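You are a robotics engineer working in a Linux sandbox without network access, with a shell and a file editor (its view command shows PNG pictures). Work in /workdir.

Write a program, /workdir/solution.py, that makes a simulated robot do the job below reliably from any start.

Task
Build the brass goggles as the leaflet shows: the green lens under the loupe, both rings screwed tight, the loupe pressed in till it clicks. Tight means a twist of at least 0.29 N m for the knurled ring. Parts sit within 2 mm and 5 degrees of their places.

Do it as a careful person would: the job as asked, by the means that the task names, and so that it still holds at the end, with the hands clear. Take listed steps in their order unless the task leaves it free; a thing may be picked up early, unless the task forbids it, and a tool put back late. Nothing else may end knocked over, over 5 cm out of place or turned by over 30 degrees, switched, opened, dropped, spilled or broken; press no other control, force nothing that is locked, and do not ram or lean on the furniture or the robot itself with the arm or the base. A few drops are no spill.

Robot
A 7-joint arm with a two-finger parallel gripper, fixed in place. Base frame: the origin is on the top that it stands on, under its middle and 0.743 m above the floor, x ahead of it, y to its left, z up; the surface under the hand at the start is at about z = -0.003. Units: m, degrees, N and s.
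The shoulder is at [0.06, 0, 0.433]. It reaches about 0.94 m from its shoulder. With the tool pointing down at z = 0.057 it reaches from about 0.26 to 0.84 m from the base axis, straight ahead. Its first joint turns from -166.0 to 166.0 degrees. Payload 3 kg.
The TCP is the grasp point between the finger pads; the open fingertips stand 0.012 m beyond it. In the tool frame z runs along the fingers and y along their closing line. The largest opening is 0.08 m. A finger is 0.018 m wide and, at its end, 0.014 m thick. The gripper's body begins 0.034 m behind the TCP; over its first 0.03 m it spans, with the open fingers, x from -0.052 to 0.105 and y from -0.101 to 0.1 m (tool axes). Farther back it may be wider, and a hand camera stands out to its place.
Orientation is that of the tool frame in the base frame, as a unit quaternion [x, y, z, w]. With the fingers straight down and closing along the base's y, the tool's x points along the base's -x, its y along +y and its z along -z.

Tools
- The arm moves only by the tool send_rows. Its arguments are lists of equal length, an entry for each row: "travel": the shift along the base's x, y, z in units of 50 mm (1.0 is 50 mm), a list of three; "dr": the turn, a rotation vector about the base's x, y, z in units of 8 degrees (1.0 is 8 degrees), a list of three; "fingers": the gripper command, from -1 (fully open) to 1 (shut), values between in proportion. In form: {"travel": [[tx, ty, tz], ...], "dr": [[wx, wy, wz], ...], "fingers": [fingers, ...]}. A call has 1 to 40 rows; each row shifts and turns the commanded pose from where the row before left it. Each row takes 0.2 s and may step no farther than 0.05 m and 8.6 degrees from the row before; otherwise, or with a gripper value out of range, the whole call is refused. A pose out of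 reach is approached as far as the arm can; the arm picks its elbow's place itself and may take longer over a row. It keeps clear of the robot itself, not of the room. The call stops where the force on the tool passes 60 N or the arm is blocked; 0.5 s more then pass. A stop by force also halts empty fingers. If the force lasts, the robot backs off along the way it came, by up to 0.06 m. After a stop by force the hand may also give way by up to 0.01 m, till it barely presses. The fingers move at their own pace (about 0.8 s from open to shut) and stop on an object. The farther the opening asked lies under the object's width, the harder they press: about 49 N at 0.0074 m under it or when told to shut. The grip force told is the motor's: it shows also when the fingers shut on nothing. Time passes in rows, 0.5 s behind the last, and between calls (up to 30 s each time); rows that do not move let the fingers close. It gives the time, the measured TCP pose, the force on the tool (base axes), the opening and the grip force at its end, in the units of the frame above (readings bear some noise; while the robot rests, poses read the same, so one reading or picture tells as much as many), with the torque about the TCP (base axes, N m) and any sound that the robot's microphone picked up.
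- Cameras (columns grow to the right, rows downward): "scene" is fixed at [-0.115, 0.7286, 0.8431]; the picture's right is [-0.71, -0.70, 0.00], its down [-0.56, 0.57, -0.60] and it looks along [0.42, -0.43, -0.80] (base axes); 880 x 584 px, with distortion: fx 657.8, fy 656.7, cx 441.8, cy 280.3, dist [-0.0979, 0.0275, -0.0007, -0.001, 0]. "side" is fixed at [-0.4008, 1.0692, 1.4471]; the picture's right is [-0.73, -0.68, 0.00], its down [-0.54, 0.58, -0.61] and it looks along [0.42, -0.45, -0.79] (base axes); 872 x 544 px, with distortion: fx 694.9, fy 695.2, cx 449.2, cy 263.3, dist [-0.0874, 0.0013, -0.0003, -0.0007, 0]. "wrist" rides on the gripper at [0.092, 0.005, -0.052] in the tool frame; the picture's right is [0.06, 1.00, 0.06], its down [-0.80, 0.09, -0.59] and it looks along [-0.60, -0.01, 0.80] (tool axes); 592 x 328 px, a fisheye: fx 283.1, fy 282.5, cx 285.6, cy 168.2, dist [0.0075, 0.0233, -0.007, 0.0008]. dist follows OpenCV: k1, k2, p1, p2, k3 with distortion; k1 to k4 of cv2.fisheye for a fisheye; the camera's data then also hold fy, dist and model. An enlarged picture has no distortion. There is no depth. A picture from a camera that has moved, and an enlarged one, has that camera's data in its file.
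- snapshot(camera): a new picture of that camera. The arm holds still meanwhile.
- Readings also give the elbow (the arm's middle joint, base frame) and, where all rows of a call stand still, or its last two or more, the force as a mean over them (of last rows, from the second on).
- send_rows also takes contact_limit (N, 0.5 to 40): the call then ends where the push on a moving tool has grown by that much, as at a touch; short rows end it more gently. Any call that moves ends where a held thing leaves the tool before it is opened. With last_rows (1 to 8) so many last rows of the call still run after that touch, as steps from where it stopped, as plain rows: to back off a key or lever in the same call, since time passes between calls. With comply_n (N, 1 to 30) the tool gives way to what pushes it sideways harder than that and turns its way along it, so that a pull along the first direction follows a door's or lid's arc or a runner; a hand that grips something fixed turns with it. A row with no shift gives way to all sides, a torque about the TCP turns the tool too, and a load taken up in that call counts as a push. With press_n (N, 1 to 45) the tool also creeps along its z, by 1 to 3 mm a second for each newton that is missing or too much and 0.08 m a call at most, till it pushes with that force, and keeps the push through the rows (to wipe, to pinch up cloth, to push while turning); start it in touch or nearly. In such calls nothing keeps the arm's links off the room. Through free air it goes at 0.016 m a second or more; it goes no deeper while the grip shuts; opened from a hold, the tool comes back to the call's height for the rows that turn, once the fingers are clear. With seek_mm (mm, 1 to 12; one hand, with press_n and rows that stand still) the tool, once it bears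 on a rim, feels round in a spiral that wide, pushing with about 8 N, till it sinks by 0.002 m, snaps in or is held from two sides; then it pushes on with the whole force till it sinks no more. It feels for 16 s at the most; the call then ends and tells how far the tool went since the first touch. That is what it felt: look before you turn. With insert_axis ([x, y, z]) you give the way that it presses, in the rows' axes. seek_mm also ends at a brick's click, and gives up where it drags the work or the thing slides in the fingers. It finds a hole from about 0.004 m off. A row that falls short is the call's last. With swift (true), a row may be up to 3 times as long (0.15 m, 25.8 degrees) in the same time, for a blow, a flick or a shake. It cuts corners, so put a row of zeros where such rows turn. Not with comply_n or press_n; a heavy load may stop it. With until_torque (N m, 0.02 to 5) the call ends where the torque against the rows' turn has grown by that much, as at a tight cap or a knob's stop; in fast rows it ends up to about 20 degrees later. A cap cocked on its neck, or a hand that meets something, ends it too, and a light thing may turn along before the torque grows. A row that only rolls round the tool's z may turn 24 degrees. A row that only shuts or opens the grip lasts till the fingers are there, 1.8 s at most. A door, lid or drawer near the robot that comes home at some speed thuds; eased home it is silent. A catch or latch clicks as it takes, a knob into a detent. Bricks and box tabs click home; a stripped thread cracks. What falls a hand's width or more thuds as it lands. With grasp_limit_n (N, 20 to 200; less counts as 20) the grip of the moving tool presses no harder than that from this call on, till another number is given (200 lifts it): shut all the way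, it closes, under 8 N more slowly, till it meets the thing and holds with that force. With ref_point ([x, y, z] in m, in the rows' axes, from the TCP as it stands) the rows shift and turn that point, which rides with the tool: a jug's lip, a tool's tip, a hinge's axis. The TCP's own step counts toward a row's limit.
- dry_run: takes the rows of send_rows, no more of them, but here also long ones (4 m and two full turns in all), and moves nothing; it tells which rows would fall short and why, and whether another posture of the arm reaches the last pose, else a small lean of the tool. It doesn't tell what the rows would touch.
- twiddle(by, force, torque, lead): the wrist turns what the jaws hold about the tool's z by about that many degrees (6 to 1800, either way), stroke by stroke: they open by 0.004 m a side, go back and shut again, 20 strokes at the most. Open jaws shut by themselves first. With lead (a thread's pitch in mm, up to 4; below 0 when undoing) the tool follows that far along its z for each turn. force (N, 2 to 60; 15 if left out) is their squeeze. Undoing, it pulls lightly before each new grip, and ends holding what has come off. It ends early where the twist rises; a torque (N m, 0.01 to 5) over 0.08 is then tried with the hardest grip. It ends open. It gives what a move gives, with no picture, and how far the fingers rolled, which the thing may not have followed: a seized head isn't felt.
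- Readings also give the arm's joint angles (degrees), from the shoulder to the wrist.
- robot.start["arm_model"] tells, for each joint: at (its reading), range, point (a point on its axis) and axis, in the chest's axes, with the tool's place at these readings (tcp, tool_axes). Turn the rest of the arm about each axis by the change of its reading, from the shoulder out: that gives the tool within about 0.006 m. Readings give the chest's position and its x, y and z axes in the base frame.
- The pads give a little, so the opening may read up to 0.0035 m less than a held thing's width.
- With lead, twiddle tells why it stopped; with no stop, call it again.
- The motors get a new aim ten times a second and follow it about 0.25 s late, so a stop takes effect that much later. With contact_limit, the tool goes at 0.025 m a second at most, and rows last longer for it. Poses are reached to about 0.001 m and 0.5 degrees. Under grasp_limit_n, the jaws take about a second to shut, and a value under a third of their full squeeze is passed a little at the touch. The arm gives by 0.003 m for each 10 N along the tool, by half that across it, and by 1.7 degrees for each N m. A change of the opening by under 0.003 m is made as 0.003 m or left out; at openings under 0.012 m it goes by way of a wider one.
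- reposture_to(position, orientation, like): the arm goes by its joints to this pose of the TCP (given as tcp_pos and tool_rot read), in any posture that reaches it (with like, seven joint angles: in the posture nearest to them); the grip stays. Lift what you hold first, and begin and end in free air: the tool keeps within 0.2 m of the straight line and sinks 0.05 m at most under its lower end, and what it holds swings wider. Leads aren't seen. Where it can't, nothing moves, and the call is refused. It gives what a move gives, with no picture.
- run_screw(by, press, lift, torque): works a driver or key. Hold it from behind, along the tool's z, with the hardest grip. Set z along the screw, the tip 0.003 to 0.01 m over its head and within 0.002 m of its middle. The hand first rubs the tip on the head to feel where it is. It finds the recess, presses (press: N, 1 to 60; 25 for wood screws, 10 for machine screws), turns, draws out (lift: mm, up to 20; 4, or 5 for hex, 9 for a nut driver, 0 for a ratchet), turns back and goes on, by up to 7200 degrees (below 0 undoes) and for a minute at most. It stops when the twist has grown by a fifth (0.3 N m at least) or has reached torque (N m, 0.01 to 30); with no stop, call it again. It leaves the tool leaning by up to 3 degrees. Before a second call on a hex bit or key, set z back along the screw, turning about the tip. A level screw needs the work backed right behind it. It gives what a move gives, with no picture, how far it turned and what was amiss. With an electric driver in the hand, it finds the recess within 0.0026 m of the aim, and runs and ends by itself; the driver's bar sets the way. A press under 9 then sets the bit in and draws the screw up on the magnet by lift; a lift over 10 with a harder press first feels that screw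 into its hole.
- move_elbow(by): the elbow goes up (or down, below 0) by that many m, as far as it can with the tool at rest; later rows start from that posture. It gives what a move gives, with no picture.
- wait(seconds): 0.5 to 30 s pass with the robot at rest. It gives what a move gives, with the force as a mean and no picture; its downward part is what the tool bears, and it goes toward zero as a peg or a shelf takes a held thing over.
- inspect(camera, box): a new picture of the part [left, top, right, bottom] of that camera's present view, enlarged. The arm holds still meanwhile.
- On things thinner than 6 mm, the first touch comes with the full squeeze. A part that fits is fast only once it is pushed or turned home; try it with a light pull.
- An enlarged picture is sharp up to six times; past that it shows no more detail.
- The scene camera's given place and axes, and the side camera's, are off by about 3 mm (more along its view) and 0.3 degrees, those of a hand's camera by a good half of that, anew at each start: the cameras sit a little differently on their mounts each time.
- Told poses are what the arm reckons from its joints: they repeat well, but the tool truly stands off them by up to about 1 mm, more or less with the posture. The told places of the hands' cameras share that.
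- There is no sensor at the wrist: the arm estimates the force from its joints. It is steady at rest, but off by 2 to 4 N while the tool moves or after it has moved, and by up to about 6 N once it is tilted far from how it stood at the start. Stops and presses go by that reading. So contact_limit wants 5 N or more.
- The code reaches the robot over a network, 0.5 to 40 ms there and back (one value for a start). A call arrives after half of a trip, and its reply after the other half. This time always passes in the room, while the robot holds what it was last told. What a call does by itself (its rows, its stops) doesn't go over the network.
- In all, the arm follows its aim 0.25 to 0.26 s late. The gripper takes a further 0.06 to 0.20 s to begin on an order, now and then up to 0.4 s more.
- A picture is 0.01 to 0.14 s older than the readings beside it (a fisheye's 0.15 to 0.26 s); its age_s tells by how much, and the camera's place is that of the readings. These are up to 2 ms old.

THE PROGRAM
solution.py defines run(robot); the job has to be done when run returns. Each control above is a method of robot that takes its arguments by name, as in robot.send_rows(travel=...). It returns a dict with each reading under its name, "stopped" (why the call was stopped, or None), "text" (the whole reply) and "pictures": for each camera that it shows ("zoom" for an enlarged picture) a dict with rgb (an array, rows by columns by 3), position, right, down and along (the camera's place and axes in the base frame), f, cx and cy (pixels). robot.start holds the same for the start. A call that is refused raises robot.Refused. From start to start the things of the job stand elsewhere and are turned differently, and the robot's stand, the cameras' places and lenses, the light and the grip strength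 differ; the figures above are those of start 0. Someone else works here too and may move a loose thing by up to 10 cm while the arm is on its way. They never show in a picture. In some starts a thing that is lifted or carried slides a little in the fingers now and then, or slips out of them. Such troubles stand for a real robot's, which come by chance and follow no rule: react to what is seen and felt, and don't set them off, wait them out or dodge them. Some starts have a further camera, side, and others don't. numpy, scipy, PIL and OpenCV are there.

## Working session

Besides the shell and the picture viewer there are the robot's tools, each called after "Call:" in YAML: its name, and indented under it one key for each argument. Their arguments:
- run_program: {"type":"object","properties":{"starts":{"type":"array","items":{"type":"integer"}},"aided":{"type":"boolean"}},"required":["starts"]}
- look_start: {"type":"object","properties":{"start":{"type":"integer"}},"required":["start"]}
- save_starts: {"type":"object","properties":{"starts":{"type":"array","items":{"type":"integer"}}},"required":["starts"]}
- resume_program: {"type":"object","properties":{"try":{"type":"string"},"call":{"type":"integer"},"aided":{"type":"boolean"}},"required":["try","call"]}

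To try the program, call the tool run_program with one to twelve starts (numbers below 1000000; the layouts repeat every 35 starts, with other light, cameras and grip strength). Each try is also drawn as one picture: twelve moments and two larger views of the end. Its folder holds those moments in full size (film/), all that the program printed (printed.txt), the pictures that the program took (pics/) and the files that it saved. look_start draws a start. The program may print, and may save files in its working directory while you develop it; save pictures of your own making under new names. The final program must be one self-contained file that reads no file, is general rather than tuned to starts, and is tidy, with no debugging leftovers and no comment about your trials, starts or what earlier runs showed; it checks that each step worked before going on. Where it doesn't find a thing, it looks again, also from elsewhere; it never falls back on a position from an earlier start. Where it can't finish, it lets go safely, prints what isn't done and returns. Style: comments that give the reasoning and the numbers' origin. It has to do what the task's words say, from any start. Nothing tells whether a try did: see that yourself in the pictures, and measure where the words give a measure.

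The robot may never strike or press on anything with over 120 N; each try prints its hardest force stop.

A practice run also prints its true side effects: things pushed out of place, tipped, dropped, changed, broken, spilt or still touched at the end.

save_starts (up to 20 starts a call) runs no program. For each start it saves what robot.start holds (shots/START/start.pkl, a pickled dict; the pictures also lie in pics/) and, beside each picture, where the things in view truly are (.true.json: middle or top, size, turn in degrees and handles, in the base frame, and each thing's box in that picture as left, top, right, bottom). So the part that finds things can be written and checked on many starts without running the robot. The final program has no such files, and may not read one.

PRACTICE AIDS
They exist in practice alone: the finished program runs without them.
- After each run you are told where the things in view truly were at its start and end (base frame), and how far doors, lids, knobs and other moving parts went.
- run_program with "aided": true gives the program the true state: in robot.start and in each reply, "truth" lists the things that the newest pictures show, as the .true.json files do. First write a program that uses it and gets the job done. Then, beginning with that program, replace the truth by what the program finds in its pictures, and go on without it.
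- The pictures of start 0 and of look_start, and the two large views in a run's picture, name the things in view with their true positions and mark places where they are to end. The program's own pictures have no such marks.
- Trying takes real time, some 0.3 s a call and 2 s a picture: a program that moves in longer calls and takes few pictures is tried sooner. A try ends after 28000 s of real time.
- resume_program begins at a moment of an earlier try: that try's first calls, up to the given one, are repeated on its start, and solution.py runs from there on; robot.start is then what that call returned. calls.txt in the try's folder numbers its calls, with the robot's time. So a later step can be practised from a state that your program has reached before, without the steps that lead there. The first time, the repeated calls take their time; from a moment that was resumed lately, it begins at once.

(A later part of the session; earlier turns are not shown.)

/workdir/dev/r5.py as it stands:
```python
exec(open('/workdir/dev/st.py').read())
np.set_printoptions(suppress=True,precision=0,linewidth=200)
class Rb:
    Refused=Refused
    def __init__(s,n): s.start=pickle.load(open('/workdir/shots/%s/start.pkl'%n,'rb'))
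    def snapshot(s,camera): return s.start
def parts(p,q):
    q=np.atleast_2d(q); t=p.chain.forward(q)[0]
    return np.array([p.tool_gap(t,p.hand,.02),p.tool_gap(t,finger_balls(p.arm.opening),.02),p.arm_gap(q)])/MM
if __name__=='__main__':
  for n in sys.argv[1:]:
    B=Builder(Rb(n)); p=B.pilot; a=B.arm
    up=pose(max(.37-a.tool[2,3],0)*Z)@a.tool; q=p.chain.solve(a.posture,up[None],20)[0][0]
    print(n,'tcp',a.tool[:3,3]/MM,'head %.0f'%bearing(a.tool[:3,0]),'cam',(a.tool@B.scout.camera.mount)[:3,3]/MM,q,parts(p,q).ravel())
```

```bash
cd /workdir && md5sum solution.py dev/final_112.py && wc -l src/*.py && diff -r src dev/src_112; cat dev/r7.py; cat dev/ed.py
```

```text
f35dcf0c2c6a3e93dc87d0bccd01de38  solution.py
f35dcf0c2c6a3e93dc87d0bccd01de38  dev/final_112.py
    95 src/p1_head.py
   226 src/p2_shapes.py
   530 src/p3_vision.py
   167 src/p4_arm.py
   183 src/p5_pilot.py
   227 src/p6_scout.py
   602 src/p7_job.py
  2030 total
diff -r src/p5_pilot.py dev/src_112/p5_pilot.py
18c18,20
<         heights[length(cells - hub[:2]) < 0.08] = 0.45          # the arm's own column
---
>         # On the robot's own plate stand the arm's column and, behind it, a pole.
>         heights[length(cells - hub[:2]) < 0.08] = 0.45
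>         heights[length(cells - (-0.16, 0.17)) < 0.05] = self.CEILING
54,57c56
<         mapped = ndimage.map_coordinates(self.field, (z, x, y), float, order=1, mode="nearest")
<         # A pole stands on the robot's plate. The arm may begin within the margin kept round it,
<         # so its distance goes on below zero and shows the way out.
<         return np.minimum(mapped * MM, length(points[..., :2] - (-0.16, 0.17)) - 0.05)
---
>         return ndimage.map_coordinates(self.field, (z, x, y), float, order=1, mode="nearest") * MM
import sys; A=sys.argv[1:]; sys.argv=sys.argv[:1]
exec(open('/workdir/dev/r5.py').read())
for n in A:
    B=Builder(Rb(n)); p=B.pilot; a=B.arm
    up=pose(max(.37-a.tool[2,3],0)*Z)@a.tool; a.posture=p.chain.solve(a.posture,up[None],20)[0][0]; a.tool=up
    L=[]
    def swing(q):
        L.append((q,p.travel_gap(np.linspace(a.posture,q,16))/MM)); a.posture=q; a.tool=p.chain.forward(q[None])[0][0]; return True
    a.swing=swing; B.scout.photo=lambda:0
    try: k=len(B.scout.sweep())
    except Setback as e: k=e
    print(n,'views',k,*(L[0] if L else ()))
def sub(f,*pairs):
    import glob
    f=glob.glob('/workdir/src/'+f+'*')[0]; s=open(f).read()
    for a,b in zip(pairs[::2],pairs[1::2]):
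        assert s.count(a)==1,(f,a,s.count(a)); s=s.replace(a,b)
    open(f,'w').write(s)
def between(f,a,b,new):
    import glob
    f=glob.glob('/workdir/src/'+f+'*')[0]; s=open(f).read(); assert s.count(a)==1,a
    i=s.index(a); j=s.index(b,i+1) if b else len(s); open(f,'w').write(s[:i]+new+s[j:])
```

```bash
cd /workdir && cat src/p5_pilot.py
```

```text
class Room:
    """The furniture as a map of heights, and the distance from it throughout the arm's reach."""
    CELL, RADIUS, CEILING = 7 * MM, 1.05, 0.62

    def __init__(self, hub, level, cloud, lengthwise=X):
        self.level, self.marks = level, cKDTree(cloud[:, :2])
        steps = np.arange(-self.RADIUS, self.RADIUS, self.CELL)
        self.corner = hub + (steps[0], steps[0], level)
        cells = hub[:2] + np.column_stack(grid(steps, steps)).reshape(len(steps), -1, 2)
        heights = np.full(cells.shape[:2], -1.0)
        cloud = cloud[(cloud[:, 2] > level + 0.022) & (length((cloud - hub)[:, :2]) < 1)]
        indices = np.round((cloud - self.corner)[:, :2] / self.CELL).astype(int)
        np.maximum.at(heights, tuple(indices.T), cloud[:, 2])
        heights = np.maximum(ndimage.grey_closing(heights, 4),
                             self.leaflet_and_wall(cells, cloud, lengthwise))
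        heights[length(cells - hub[:2]) < 0.08] = 0.45          # the arm's own column
        # Layer by layer; a byte holds whole mm up to 140, which is as far as anything looks.
        self.field = np.full((int(self.CEILING / self.CELL) + 1, *heights.shape), 140, np.uint8)
        for layer in range(len(self.field)):
            across = cells_from(heights >= level + (layer - 0.5) * self.CELL).clip(0, 20)
            for up, above in enumerate(self.field[layer:layer + 20]):
                above[:] = np.minimum(above, np.sqrt(across ** 2 + up ** 2) * self.CELL / MM + 0.5)

    def leaflet_and_wall(self, cells, cloud, lengthwise):
        """Blank paper and plaster have no edges, so the leaflet's slope is drawn through its
        print, and the wall is put up behind its ridge. The leaflet may stand askew, but the jig
        is screwed down `lengthwise` to the bench, and so along the wall to within 6 degrees."""
        tall, sheet = cloud[cloud[:, 2] > self.level + 0.09], []
        for trio in RANDOM.choice(tall, (300, 3)) if len(tall) else ():
            normal = unit(np.cross(*(trio[1:] - trio[0])))
            near = tall[np.abs((tall - trio[0]) @ normal) < 4 * MM]
            if 0.25 < abs(normal[2]) < 0.75 and len(near) > len(sheet):
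                sheet = near
        if len(sheet) < 100:
            return -1
        centre = sheet.mean(0)
        normal = np.linalg.eigh(np.cov(sheet.T))[1][:, 0]
        slope = -normal[:2] / normal[2]
        sideways = unit(slope[::-1] * (1, -1))
        first, last = np.percentile(sheet[:, :2] @ sideways, (0.5, 99.5)) + (-0.02, 0.02)
        ridge = np.percentile(sheet[:, 2], 99.5) + 0.015
        plane = centre[2] + (cells - centre[:2]) @ slope
        paper = np.where((cells @ sideways > first) & (cells @ sideways < last), plane, -1)
        askew = wrapped(bearing(lengthwise) - bearing(sideways), 180)
        askew = np.tan(np.radians(askew - np.clip(askew, -6, 6)))
        behind = (plane - ridge - 0.05) / length(slope)
        wall = behind > np.maximum(*(askew * (cells @ sideways - end) for end in (first, last)))
        return np.where(wall, self.CEILING, np.minimum(paper, ridge))

    def distance(self, points):
        x, y, z = np.moveaxis((points - self.corner) / self.CELL, -1, 0)
        mapped = ndimage.map_coordinates(self.field, (z, x, y), float, order=1, mode="nearest")
        # A pole stands on the robot's plate. The arm may begin within the margin kept round it,
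        # so its distance goes on below zero and shows the way out.
        return np.minimum(mapped * MM, length(points[..., :2] - (-0.16, 0.17)) - 0.05)


def unease(gap, comfort):
    """A cost that grows from 0 at a comfortable gap to 1 at none."""
    return (1 - gap / comfort).clip(0) ** 2


class Pilot:
    """Chooses among poses of the tool and brings the arm there without touching anything."""

    def __init__(self, arm, camera, things):
        self.arm, self.chain, self.hand, self.things = arm, arm.chain, camera.hand, things
        self.hub = self.chain.points[0] * (1, 1, 0)
        self.room = Room(self.hub, 0, np.zeros((0, 3)))
        self.held = None        # the thing in the fingers, with its pose in the tool frame
        self.whim = 0           # chance's share in a choice, lest one that failed be made again

    def gap(self, centres, radii, floor=0.0):
        """For each set of balls, its least distance from the room and the known things."""
        # The map is good to about 4 mm.
        gaps = np.minimum(self.room.distance(centres) - 4 * MM,
                          centres[..., 2] - self.room.level - floor)
        for thing in (PLATE, *self.things.values()):
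            near = length(centres - thing.middle) < thing.extent + radii + 0.03
            gaps[near] = np.minimum(gaps[near], thing.distance(centres[near]))
        return (gaps - radii).min(-1)

    def tool_gap(self, tools, parts, floor=0.0):
        return np.concatenate([self.gap(carried(batch, parts[:, :3]), parts[:, 3], floor)
                               for batch in np.array_split(tools, len(tools) // 200 + 1)])

    def arm_gap(self, postures):
        parts = self.chain.arm_balls(postures)
        return self.gap(parts[..., :3], parts[..., 3])

    def weigh(self, goals, costs, backs, openings):
        """Adds to each goal's cost for crowding and for awkward joints, on a straight way in
        from `backs` behind it. Gives the costs, infinite where the hand or the arm doesn't
        fit, and the postures from which to go in. A cost of 1 is a mild dislike."""
        costs = np.array(np.broadcast_to(costs, len(goals)), float)
        ways = [pose(share * backs) @ goals for share in (0, 0.15, 0.4, 0.7, 1)]
        fingers = np.vstack([finger_balls(opening) for opening in openings])
        for parts, floor, least, comfort in ((self.hand, 0, 2, 30), (fingers, -1, 0.3, 6)):
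            gaps = np.where(np.isfinite(costs), comfort, 0.0)
            for tools in ways:
                live = gaps > least
                gaps[live] = np.minimum(gaps[live], self.tool_gap(tools[live], parts, floor) / MM)
            costs += np.where(gaps > least, 4 * unease(gaps, comfort), np.inf)
        live = np.argsort(costs)[:min(np.isfinite(costs).sum(), 160)]
        best, postures = np.full(len(goals), np.inf), np.zeros((len(goals), 7))
        outward = bearing(goals[live, :3, 3] - self.hub)
        seeds = [np.outer(outward, np.eye(7)[0]) + (0, 20, 0, 130, twist, 40, roll)
                 for twist, roll in itertools.product((-80, 0, 80), (-135, 45))]
        for seed in [self.arm.posture, *seeds] if len(live) else ():
            outer, reached = self.chain.solve(seed, ways[-1][live], 35, spare=True)
            inner, inside = self.chain.solve(outer, goals[live], 6)
            margin = np.minimum(self.chain.margin(outer), self.chain.margin(inner))
            gaps = np.minimum(self.arm_gap(outer), self.arm_gap(inner))
            trip = np.abs(outer - self.arm.posture) @ (1, 1, 1, 1, 1, 1, 0.5) / 150
            total = costs[live] + 3 * unease(margin, 20) + 3 * unease(gaps, 0.04) + trip
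            better = reached & inside & (margin > 2) & (gaps > 5 * MM) & (total < best[live])
            best[live[better]], postures[live[better]] = total[better], outer[better]
        return best, postures

    def roll_room(self, goals, postures):
        """How far the tool can roll either way from each goal, up to 85 degrees."""
        room = np.full(len(goals), 85)
        for way in (-1, 1):
            rolled = postures
            for roll in range(5, 90, 10):
                tools = goals @ turn(way * roll * Z)
                rolled, reached = self.chain.solve(rolled, tools, 6)
                gaps = np.minimum(self.tool_gap(tools, self.hand), self.arm_gap(rolled))
                free = reached & (self.chain.margin(rolled) > 3) & (gaps > 5 * MM)
                room = np.where(free, room, room.clip(0, max(roll - 10, 0)))
        return room

    def travel_gap(self, postures):
        """The least gap round the arm, the hand and its load in each posture. They also stay
        as high as a loose part stands, in case one has been moved into the way."""
        parts = [self.hand, finger_balls(self.arm.opening)]
        if self.held:
            points = self.held.points()[::5]
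            parts.append(np.c_[points, np.zeros(len(points))])
        tools = self.chain.forward(postures)[0]
        return np.minimum(self.tool_gap(tools, np.vstack(parts), 0.02), self.arm_gap(postures))

    def route(self, posture):
        """A clear chain of postures to this one, or None. Low ways are tried first, so that what
        slips out doesn't fall far; then ever wilder ones: higher, nearer the hub, with more
        stops and with the elbow anyhow."""
        ends = np.array([self.arm.posture, posture])
        end_gaps, best_gain, best = self.travel_gap(ends), 0.15 * MM, None
        ways = [(2, 0, 0), (2, 0.11, 0), (4, 0.11, 0), (2, 0.16, 0), (4, 0.16, 0), (2, 0.24, 0)]
        for count, height, wild in ways + [(4, 0.11, wild) for wild in np.linspace(0.3, 1, 30)]:
            seeds = np.linspace(*ends, count)
            tools = self.chain.forward(seeds)[0]
            spokes = (tools[:, :3, 3] - self.hub) * (1, 1, 0)
            higher, inward = wild * RANDOM.random((2, count, 1))
            shifts = ((height + 0.3 * higher - tools[:, 2, 3:]).clip(0) * Z
                      + inward * (0.38 * unit(spokes) - spokes))
            vias, reached = self.chain.solve(RANDOM.normal(seeds, 15 * wild), pose(shifts) @ tools,
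                                             25, spare=wild > 0.6)
            stops = [ends[0], *vias[reached & (length(shifts) > 5 * MM)], ends[1]]
            path = np.vstack([np.linspace(first, last, int(np.abs(last - first).max() / 1.5) + 5)
                              for first, last in zip(stops, stops[1:])])
            # 12 mm are wanted. From an end that has less, the gap has to grow with each degree
            # of the way; half a mm is ample.
            gaps = self.travel_gap(path)
            gains = (gaps[:, None] - end_gaps + MM) / (length(path[:, None] - ends) + 0.1)
            gain = gains[gaps < 12 * MM].max(1).min(initial=MM)
            if gain > best_gain:
                best_gain, best = gain, stops[1:]
            if gain > MM / 2:
                break
        return best

    def reach(self, goals, costs, backs=np.zeros(3), openings=None):
        """Goes to `backs` behind the best of the goals, and tells which one that is."""
        costs = costs + self.whim * RANDOM.random(len(goals))
        costs, postures = self.weigh(goals, costs, backs, openings or [self.arm.opening])
        for index in np.argsort(costs)[:min(np.isfinite(costs).sum(), 8)]:
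            stops = self.route(postures[index])
            if stops and all(self.arm.swing(stop) for stop in stops):
                return index
        raise NoRoom("the hand finds no room there")
```

```bash
cd /workdir && cat src/p1_head.py src/p4_arm.py src/p6_scout.py; cat dev/r5.py
```

```text
"""Builds the brass goggles: lenses, guards, knurled rings, then the loupe.

The hand camera does the seeing. A sweep from above gives a map of what stands on the
bench and a rough place for each part; enlarged close views, to which a model's edges are
fitted, give places to a few tenths of a millimetre. Every part is looked at just before
it is gripped, again in the fingers over its seat, and once more when it has been let go.

Lengths are in metres and angles in degrees; a pose is a 4 x 4 matrix in the base frame.
"""
import contextlib
import copy
import itertools

import cv2
import numpy as np
from scipy import ndimage
from scipy.spatial import Delaunay, cKDTree
from scipy.spatial.transform import Rotation

MM = 0.001
X, Y, Z = np.eye(3)


class Setback(Exception):
    """A step did not work out; it may be begun afresh."""


class NoRoom(Setback):
    """The arm can get to none of the poses offered."""


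# ---------------------------------------------------------------------------------------
# Poses
# ---------------------------------------------------------------------------------------

def pose(position=(0, 0, 0), rotation=np.eye(3)):
    """The pose, or the stack of poses, with these positions and rotation matrices."""
    position, rotation = np.asarray(position, float), np.asarray(rotation, float)
    result = np.zeros(np.broadcast_shapes(position.shape[:-1], rotation.shape[:-2]) + (4, 4))
    result[..., :3, :3], result[..., :3, 3], result[..., 3, 3] = rotation, position, 1
    return result


def turn(vector):
    """The pose that only turns, by a rotation vector (or by each of a list of them)."""
    return pose(rotation=Rotation.from_rotvec(vector, degrees=True).as_matrix())


def turn_between(first, second):
    """The rotation vector, in base axes, that turns the first pose like the second."""
    change = second[..., :3, :3] @ np.swapaxes(first[..., :3, :3], -1, -2)
    return Rotation.from_matrix(change).as_rotvec(degrees=True)


def inverse(place):
    return np.linalg.inv(place)


def carried(place, points):
    """Points given in a pose's own frame, in the outer frame."""
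    turned = points @ np.swapaxes(place[..., :3, :3], -1, -2).copy()
    return turned + (place[:3, 3] if place.ndim == 2 else place[..., None, :3, 3])


def length(vectors):
    return np.sqrt(np.einsum("...i,...i", vectors, vectors))


def unit(vectors):
    return vectors / np.maximum(length(vectors), 1e-12)[..., None]


def bearing(vector):
    return np.degrees(np.arctan2(vector[..., 1], vector[..., 0]))


def angle_between(first, second):
    return np.degrees(np.arccos(np.clip((unit(first) * unit(second)).sum(-1), -1, 1)))


def wrapped(angle, period=360):
    return (angle + period / 2) % period - period / 2


def grid(*ranges):
    """Every combination of the given values, as one flat array for each range."""
    return [values.ravel() for values in np.meshgrid(*ranges, indexing="ij")]


def pointing_down(heading, lean):
    """Tool orientations: fingers down, the camera's side toward `heading`, then leant about
    the closing line. A lean above 0 lifts the camera and lowers the back of the hand."""
    return (turn(np.multiply.outer(heading, Z)) @ turn(180 * X)
            @ turn(np.multiply.outer(lean, Y)))


# ---------------------------------------------------------------------------------------
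# The robot
# ---------------------------------------------------------------------------------------

ROW_SHIFT, ROW_TURN, ROW_TIME, MOST_ROWS = 0.05, 8.0, 0.2, 40    # send_rows' units and limit
TOUCH = 7       # N; the arm's force reading alone wanders by up to 4


class Chain:
    """The arm's kinematics, from robot.start["arm_model"]; postures come in stacks."""

    def __init__(self, start):
        model = start["arm_model"]
        chest = pose(start["chest position"], np.transpose(start["chest axes"]))
        self.at = np.array(model["at"])
        self.low, self.high = np.transpose(model["range"])
        self.points = carried(chest, model["point"])
        self.axes = unit(np.array(model["axis"]) @ chest[:3, :3].T)
        axes = Rotation.from_matrix(np.transpose(model["tool_axes"])).as_matrix()
        self.tool = chest @ pose(model["tcp"], axes)

    def forward(self, postures):
        """The tool's poses, and a point on each joint's axis and that axis."""
        link = pose(np.zeros((len(postures), 3)))
        points, axes = [], []
        for point, axis, change in zip(self.points, self.axes, (postures - self.at).T):
            points.append(link[:, :3, :3] @ point + link[:, :3, 3])
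            axes.append(link[:, :3, :3] @ axis)
            link = link @ pose(point) @ turn(np.outer(change, axis)) @ pose(-point)
        return link @ self.tool, np.stack(points, 1), np.stack(axes, 1)

    def solve(self, postures, goals, rounds, spare=False):
        """Postures that reach the goals by the least change, as the robot's own rows do, and
        whether they do. With `spare` the free elbow also draws the joints off their limits."""
        postures = np.array(np.broadcast_to(postures, (len(goals), 7)))
        middle, half = (self.high + self.low) / 2, (self.high - self.low) / 2
        for left in range(rounds, -1, -1):
            tools, points, axes = self.forward(postures)
            error = np.c_[(goals - tools)[:, :3, 3], np.radians(turn_between(tools, goals))]
            if not left:
                return postures, length(error) < 0.5 * MM
            rates = np.concatenate([np.cross(axes, tools[:, None, :3, 3] - points), axes], -1)
            jacobian = np.swapaxes(rates, 1, 2)
            wish = np.zeros(postures.shape + (1,))
            if spare and left > 5:
                off = (postures - middle) / half
                wish[..., 0] = -0.25 * off ** 7 - 0.15 * off * [0, 0, 1, 0, 0, 0, 0]
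            damped = jacobian @ rates + 1e-4 * np.eye(6)
            step = wish + rates @ np.linalg.solve(damped, error[..., None] - jacobian @ wish)
            step = np.degrees(step[..., 0])
            step /= np.maximum(1, np.abs(step).max(1, keepdims=True) / 20)
            postures = np.clip(postures + step, self.low, self.high)

    def margin(self, postures):
        """How far each posture's tightest joint is from its limit."""
        return np.minimum(postures - self.low, self.high - postures).min(-1)

    def arm_balls(self, postures):
        """Balls over the forearm and the wrist's housing, in the base frame."""
        _, points, axes = self.forward(postures)
        elbow, wrist = points[:, 3], points[:, 5]
        centres = [elbow] + [wrist - back * axes[:, 4] for back in np.linspace(0, 0.36, 7)]
        centres += [wrist - back * axes[:, 4] + out * axes[:, 5]
                    for back, out in ((0, 0.07), (0.06, 0.06), (0.12, 0.04))]
        centres = np.stack(centres, 1)
        return np.concatenate([centres, np.full(centres.shape[:2] + (1,), 0.06)], -1)


class Arm:
    """Sends the robot's calls and keeps its newest readings."""

    def __init__(self, robot):
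        self.robot = robot
        self.chain = Chain(robot.start)
        self.clicked = False
        self.read(robot.start)
        self.aim = self.tool            # the commanded pose, from which rows count
        self.asked = self.opening       # the opening asked

    def read(self, reply):
        self.force, self.torque = np.array(reply["force"]), np.array(reply["wrist_torque"])
        self.clicked |= any(word in str(reply.get("heard")) for word in ("snap", "click"))
        self.tool = pose(reply["tcp_pos"], Rotation.from_quat(reply["tool_rot"]).as_matrix())
        self.posture = np.array(reply["joint angles"])
        self.opening = reply["gripper_width"]
        self.stop = reply["stopped"] or ""

    def call(self, name, **arguments):
        """Runs a control after which the commanded pose is where the tool stands."""
        self.read(getattr(self.robot, name)(**arguments))
        self.aim = self.tool
        if "left the tool" in self.stop:
            raise Setback("the part slipped out of the fingers")

    def rows(self, count, shift=np.zeros(3), spin=np.zeros(3), **options):
        fingers = float(np.clip(1 - 2 * self.asked / FULL_OPENING, -1, 1))
        self.call("send_rows", travel=[(shift / count / ROW_SHIFT).tolist()] * count,
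                  dr=[(spin / count / ROW_TURN).tolist()] * count, fingers=[fingers] * count,
                  **options)

    def line(self, goal, speed=0.06, **options):
        """Moves the tool straight to a pose; tells whether it got there without a stop."""
        shift, spin = (goal - self.aim)[:3, 3], turn_between(self.aim, goal)
        count = max(length(shift) / (speed * ROW_TIME), length(spin) / ROW_TURN, 1)
        self.rows(int(min(np.ceil(count), MOST_ROWS)), shift, spin, **options)
        if not self.stop:
            self.aim = goal
        return not self.stop

    def feel(self, goal):
        """Creeps toward a pose until something is in the way; tells how far short it stays."""
        unloaded = self.force
        if not self.line(goal, 0.008, contact_limit=TOUCH):
            # The arm draws back from a touch by some 2 mm, and a part that only caught on a
            # chamfer slides on; so it goes on in steps, by the force read at rest.
            way = (goal - self.aim)[:3, 3]
            steps = int(length(way) / (1.2 * MM)) + 1
            for _ in range(steps):
                self.shift(way / steps)
                if (unloaded - self.force) @ unit(way) > TOUCH:
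                    break
            self.line(self.tool)
        return length((goal - self.tool)[:3, 3])

    def wiggle(self):
        """Feels round with a light push down, so that a part caught on a rim slips in."""
        self.rows(3, press_n=8, seek_mm=3, insert_axis=(-Z).tolist())

    def shift(self, vector, **options):
        return self.line(pose(vector) @ self.aim, **options)

    def roll(self, angle):
        """Turns the downward tool clockwise; tells the torque against that."""
        self.line(self.aim @ turn(angle * Z))
        return self.torque[2]

    def jaws(self, opening, **options):
        aim, self.asked = self.aim, min(opening, FULL_OPENING)
        self.rows(2, **options)
        self.aim = aim

    def swing(self, posture):
        """Moves by the joints, in legs short enough to follow the path that was checked; a leg
        that the robot refuses is halved. Tells whether it got there."""
        first = self.posture
        legs = int(np.abs((posture - first)[:6]).max() // 50) + 1
        waypoints = list(np.linspace(posture, first, legs + 1)[:-1])
        while waypoints:
            goal = self.chain.forward(waypoints[-1][None])[0][0]
            try:
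                self.call("reposture_to", position=goal[:3, 3].tolist(),
                          orientation=Rotation.from_matrix(goal[:3, :3]).as_quat().tolist(),
                          like=waypoints[-1].tolist())
            except self.robot.Refused:
                if length(waypoints[-1] - first) < 10:
                    return False
                waypoints.append((waypoints[-1] + first) / 2)
                continue
            if self.stop:
                raise Setback(f"the arm stopped on its way: {self.stop}")
            self.aim, first = goal, waypoints.pop()
        return True

    def rest(self):
        """Lets the arm settle, for a picture is up to a quarter of a second old."""
        self.read(self.robot.wait(seconds=0.5))


# ---------------------------------------------------------------------------------------
# Finding things
# ---------------------------------------------------------------------------------------

SHAPES = {"frame": FRAME, "stand": STAND, "green lens": GREEN_LENS, "red lens": RED_LENS,
          "first ring": RING, "second ring": RING, "first guard": GUARD, "second guard": GUARD,
          "loupe": LOUPE}
REACH = 0.92    # no part farther from the first axis could be taken
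FOUND = 0.55    # a right fit finds some 0.8 of a thing's edges, a wrong one under 0.45


class Scout:
    """Looks for things with the hand camera and keeps their poses up to date."""

    def __init__(self, arm, camera, pilot):
        self.arm, self.camera, self.pilot, self.things = arm, camera, pilot, pilot.things
        self.last_seen = {}
        self.cloud = None       # points on the edges of the furniture
        self.cast = None        # the tint that grey has in the pictures
        self.bench = None       # the part of the bench that is known to bear things

    def photo(self):
        self.arm.rest()
        picture = self.arm.robot.snapshot(camera="wrist")["pictures"]["wrist"]
        return View(self.camera, self.camera.straightened(picture), self.arm.opening)

    def zoom(self, point, radius):
        self.arm.rest()
        box = self.camera.box(self.arm.tool, point, radius)
        picture = self.arm.robot.inspect(camera="wrist", box=box)["pictures"]["zoom"]
        return View(self.camera, picture, self.arm.opening)

    def viewpoints(self, point, distance, count):
        """Stops at so many places, well apart, from which the camera has a point in sight. The
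        line of sight is 30 degrees off the fingers' direction, where they hide nothing."""
        heading, lean, farther = grid(np.arange(0, 360, 15), (-20, -5, 10, 25), (1, 1.25, 1.6))
        focus = self.camera.mount[:3, 3] + np.outer(distance * farther, carried(turn(-30 * Y), Z))
        goals = pose(point) @ pointing_down(heading, lean) @ pose(-focus)
        sights = (goals @ self.camera.mount)[:, :3, 3] - point
        costs = (lean / 20) ** 2 + 6 * (farther - 1)
        for _ in range(count):
            index = self.pilot.reach(goals, costs)
            yield
            costs = costs + 10 * unease(angle_between(sights, sights[index]), 70)

    def close_views(self, point, radius, count):
        return [self.zoom(point, radius)
                for _ in self.viewpoints(point, max(0.145, 2.5 * radius), count)]

    def sweep(self):
        """Plain pictures of the whole bench from two arcs round the arm's first axis. The arcs
        lie above the leaflet (0.3 high) and short of the wall; the fixed camera, which is
        aimed at the work, tells on which side of the robot the bench is."""
        scene, hub = self.arm.robot.start["pictures"]["scene"], self.pilot.hub
        sight = np.divide(scene["along"], -scene["along"][2])
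        middle = bearing(scene["position"] + scene["position"][2] * sight - hub)
        bearings = middle + np.linspace(-65, 80, 9)
        here = bearing(self.arm.tool[:3, 3] - hub)
        if wrapped(here - bearings.mean()) > 0:
            bearings = bearings[::-1]
        views = []
        for azimuth, (radius, height, lean) in itertools.product(bearings, ((0.3, 0.37, 25),
                                                                           (0.42, 0.45, 10))):
            goal = (pose(hub) @ turn(azimuth * Z) @ pose((radius, 0, height))
                    @ pointing_down(180, lean))
            with contextlib.suppress(Setback):          # the robot's pole may be in the way
                self.pilot.reach(goal[None], 0)
                views.append(self.photo())
        if len(views) < 4:
            raise Setback("the camera cannot be swept over the bench")
        return views

    def others(self, *names):
        return [thing for key, thing in self.things.items() if key not in names]

    def measure(self, name, views, guess, spread, tries=12):
        """Notes a thing's exact pose if the views show it near the guess; tells if they do."""
        others = self.others(name, "jig")       # the jig's model is too coarse to hide anything
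        if self.pilot.held:
            others.append(self.pilot.held.at(self.arm.tool @ self.pilot.held.pose))
        share, thing = fit(views, guess, spread, others, tries)
        if thing.shape in (GUARD, RING):        # upside down they look much the same
            share, thing = max((share, thing), fit(views, thing.flipped(), spread, others, 3),
                               key=lambda result: result[0])
        elif thing.shape in ROUND and thing.tilt > 90:     # a lens has two equal faces
            thing = thing.flipped()
        if share < FOUND or not plausible(views, thing, others):
            return False
        if thing.shape is GUARD:
            places = thing.pose @ turn(np.outer(np.arange(-30, 30), Z))
            thing = thing.at(places[outline_scores(views, SPOKES, places, thing.size, MM).argmax()])
        self.things[name] = thing
        return True

    def guesses(self, name, views, plan, thorough=False, among=False):
        """The likeliest places of a thing. The edges of known things would mislead the search,
        so they are left out; right `among` them, the thing is told apart by its colour."""
        shape, known = SHAPES[name], self.others(name)
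        views = [view.only(shape, self.cast) if among else view.without(known) for view in views]
        spread = freedom(2, 3, 10, 8) if thorough or shape is LOUPE else freedom(2, 1, 0, 3)
        guesses = search(views, plan, shape, self.things["frame"].size, spread, known,
                         12 if thorough or shape is LOUPE else 4, thorough)
        return [guess for guess in guesses if length(guess[1].middle - self.pilot.hub) < REACH][:5]

    def confirm(self, name, guess):
        """Looks closely at a guess, and notes the thing if it is there or lies anyhow near by."""
        try:
            views = self.close_views(guess.middle, 0.06, 3)
        except Setback:
            return False
        spread = freedom(3, 3, 8, 6)
        if self.measure(name, views, guess, spread, 4):
            return True
        plan = Plan(self.on_bench(guess.middle), 0.055)
        return any(self.measure(name, views, other, spread, 3) for among in (False, True)
                   for score, other in self.guesses(name, views, plan, True, among) if score > 0.3)

    def on_bench(self, point):
        return np.r_[point[:2], self.pilot.room.level]

    def lose(self, name, thing):
        self.things.pop(name, None)
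        self.last_seen[name] = thing

    def where(self, name):
        """A thing as last seen. One that is missing is sought round where it last was, and
        then all over the bench."""
        if name not in self.things:
            if not any(self.confirm(name, guess) for guess in self.seek(name)):
                raise Setback(f"the {name} is nowhere to be seen")
            self.map_room(self.cloud, self.things["frame"], self.pilot.room.level)
        return self.things[name]

    def look_again(self, name):
        """Where a thing that was just let go has come to lie."""
        if not self.confirm(name, self.things[name]):
            self.lose(name, self.things[name])
        return self.where(name)

    def seek(self, name):
        """Yields places at which a missing thing is worth a close look, the likeliest first."""
        if name in self.last_seen:
            last = self.last_seen[name]
            centre = self.on_bench(last.middle)
            views = [self.photo() for _ in self.viewpoints(centre, 0.3, 3)]
            guesses = self.guesses(name, views, ColourPlan(centre, 0.25, views))
            # The jig and the stand have the parts' own colours, so they are searched regardless.
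            hideouts = [last.middle]
            hideouts += [self.things["jig"].point(x, 0, 35) for x in (-95, -35, 35, 95)]
            hideouts += [thing.point(0, 0, 30) for thing in self.others() if thing.shape is STAND]
            guesses += [(0.52 - 1.5 * length((point - centre)[:2]),
                         last.at(pose(point - last.middle) @ last.pose)) for point in hideouts]
            guesses.sort(key=lambda guess: -guess[0])
            yield from (guess for score, guess in guesses if score > 0.3)
        views = self.sweep()
        guesses = self.guesses(name, views, ColourPlan(self.on_bench(self.pilot.hub), REACH, views))
        yield from (guess for score, guess in guesses if score > 0.3)

    def map_room(self, cloud, frame, level):
        """Maps the furniture. Points over the known things are left out, and so are the thinly
        strewn false points that fan out above them along the lines of sight."""
        known = np.vstack([self.pilot.hub] + [np.vstack([thing.middle, thing.points()])
                                              for thing in self.others()])
        away = cKDTree(known[:, :2]).query(cloud[:, :2])[0]
        company = cKDTree(cloud).query_ball_point(cloud, 0.02, return_length=True)
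        fan = np.maximum(0.06, 0.6 * (cloud[:, 2] - level))
        self.cloud = cloud[(away > np.where(company < 12, fan, 0.012))
                           & (PLATE.distance(cloud) > 0.02)]
        self.pilot.room = Room(self.pilot.hub, level, self.cloud, frame.pose[:3, 0])

    def gauge_frame(self, guess):
        """Measures the frame, and with it the kit's size, the bench's level and the camera's
        error; tells whether the guess was the frame."""
        pads, views = [], []
        # Only views from different distances tell the frame's size from the camera's tilt.
        for _ in itertools.chain(*(self.viewpoints(guess.middle, far, 3) for far in (0.34, 0.17))):
            views.append(self.zoom(guess.middle, 0.08))
            pads = pads or [self.zoom(carried(self.arm.tool, side * 0.045 * Y), 0.02)
                            for side in (-1, 1)]
        calibrate(self.camera, pads, [], guess)
        # Only the socket tells the frame's two ends apart.
        fits = [fit(views, guess.at(guess.pose @ turn(half * Z)), freedom(3, 4, 0, 1.5, 0.015))
                for half in (0, 180)]
        share, frame = calibrate(self.camera, pads, views, max(fits, key=lambda one: one[0])[1])
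        self.things.update(frame=frame, jig=Thing(JIG, frame.pose, frame.size))
        return share > 0.45

    def take_stock(self):
        """Maps the bench and finds the frame, the loupe's stand and the parts."""
        views = self.sweep()
        plan = ColourPlan(self.pilot.hub - 3 * MM * Z, REACH, views)
        guesses = search(views, plan, FRAME, 1, freedom(3, 4, 0, 3, 0.04))
        if not guesses:
            raise Setback("the goggle frame is nowhere to be seen")
        likeliest = guesses[0][1]
        self.map_room(edge_cloud(views), likeliest, likeliest.pose[2, 3])
        if not any(self.gauge_frame(guess) for _, guess in guesses):
            raise Setback("the goggle frame is nowhere to be seen")
        # With the camera's error known, the same pictures give a truer map.
        level = self.things["frame"].pose[2, 3]
        plan = ColourPlan(self.pilot.hub + level * Z, REACH, views)
        self.cast = plan.cast
        for name in list(SHAPES)[1:]:
            for score, guess in self.guesses(name, views, plan):
                if guess.shape in ROUND and guess.tilt < 5 and score > 0.7:
                    self.things[name] = guess
                if name in self.things or self.confirm(name, guess):
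                    break
        self.map_room(edge_cloud(views), self.things["frame"], level)
        self.bench = Delaunay(np.vstack([self.pilot.hub, *map(Thing.points, self.others())])[:, :2])

    def crowding(self, spots):
        """A cost for a part to lie at each spot: for things near it, and for an awkward reach."""
        gaps = np.min([self.pilot.room.marks.query(spots[:, :2])[0]]
                      + [thing.distance(spots) for thing in (PLATE, *self.others())], 0)
        return 15 * unease(gaps, 0.12) + ((length(spots - self.pilot.hub) - 0.48) / 0.15) ** 2

    def clear_spots(self):
        """The least crowded spots on the bench, and their costs."""
        steps = np.arange(-REACH, REACH, 0.03)
        spots = self.on_bench(self.pilot.hub) + np.column_stack(grid(steps, steps, 0))
        spots = spots[self.bench.find_simplex(spots[:, :2]) >= 0]
        costs = self.crowding(spots)
        best = costs.argsort()[:20]
        return spots[best], costs[best]
exec(open('/workdir/dev/st.py').read())
np.set_printoptions(suppress=True,precision=0,linewidth=200)
class Rb:
    Refused=Refused
    def __init__(s,n): s.start=pickle.load(open('/workdir/shots/%s/start.pkl'%n,'rb'))
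    def snapshot(s,camera): return s.start
def parts(p,q):
    q=np.atleast_2d(q); t=p.chain.forward(q)[0]
    return np.array([p.tool_gap(t,p.hand,.02),p.tool_gap(t,finger_balls(p.arm.opening),.02),p.arm_gap(q)])/MM
if __name__=='__main__':
  for n in sys.argv[1:]:
    B=Builder(Rb(n)); p=B.pilot; a=B.arm
    up=pose(max(.37-a.tool[2,3],0)*Z)@a.tool; q=p.chain.solve(a.posture,up[None],20)[0][0]
    print(n,'tcp',a.tool[:3,3]/MM,'head %.0f'%bearing(a.tool[:3,0]),'cam',(a.tool@B.scout.camera.mount)[:3,3]/MM,q,parts(p,q).ravel())
```

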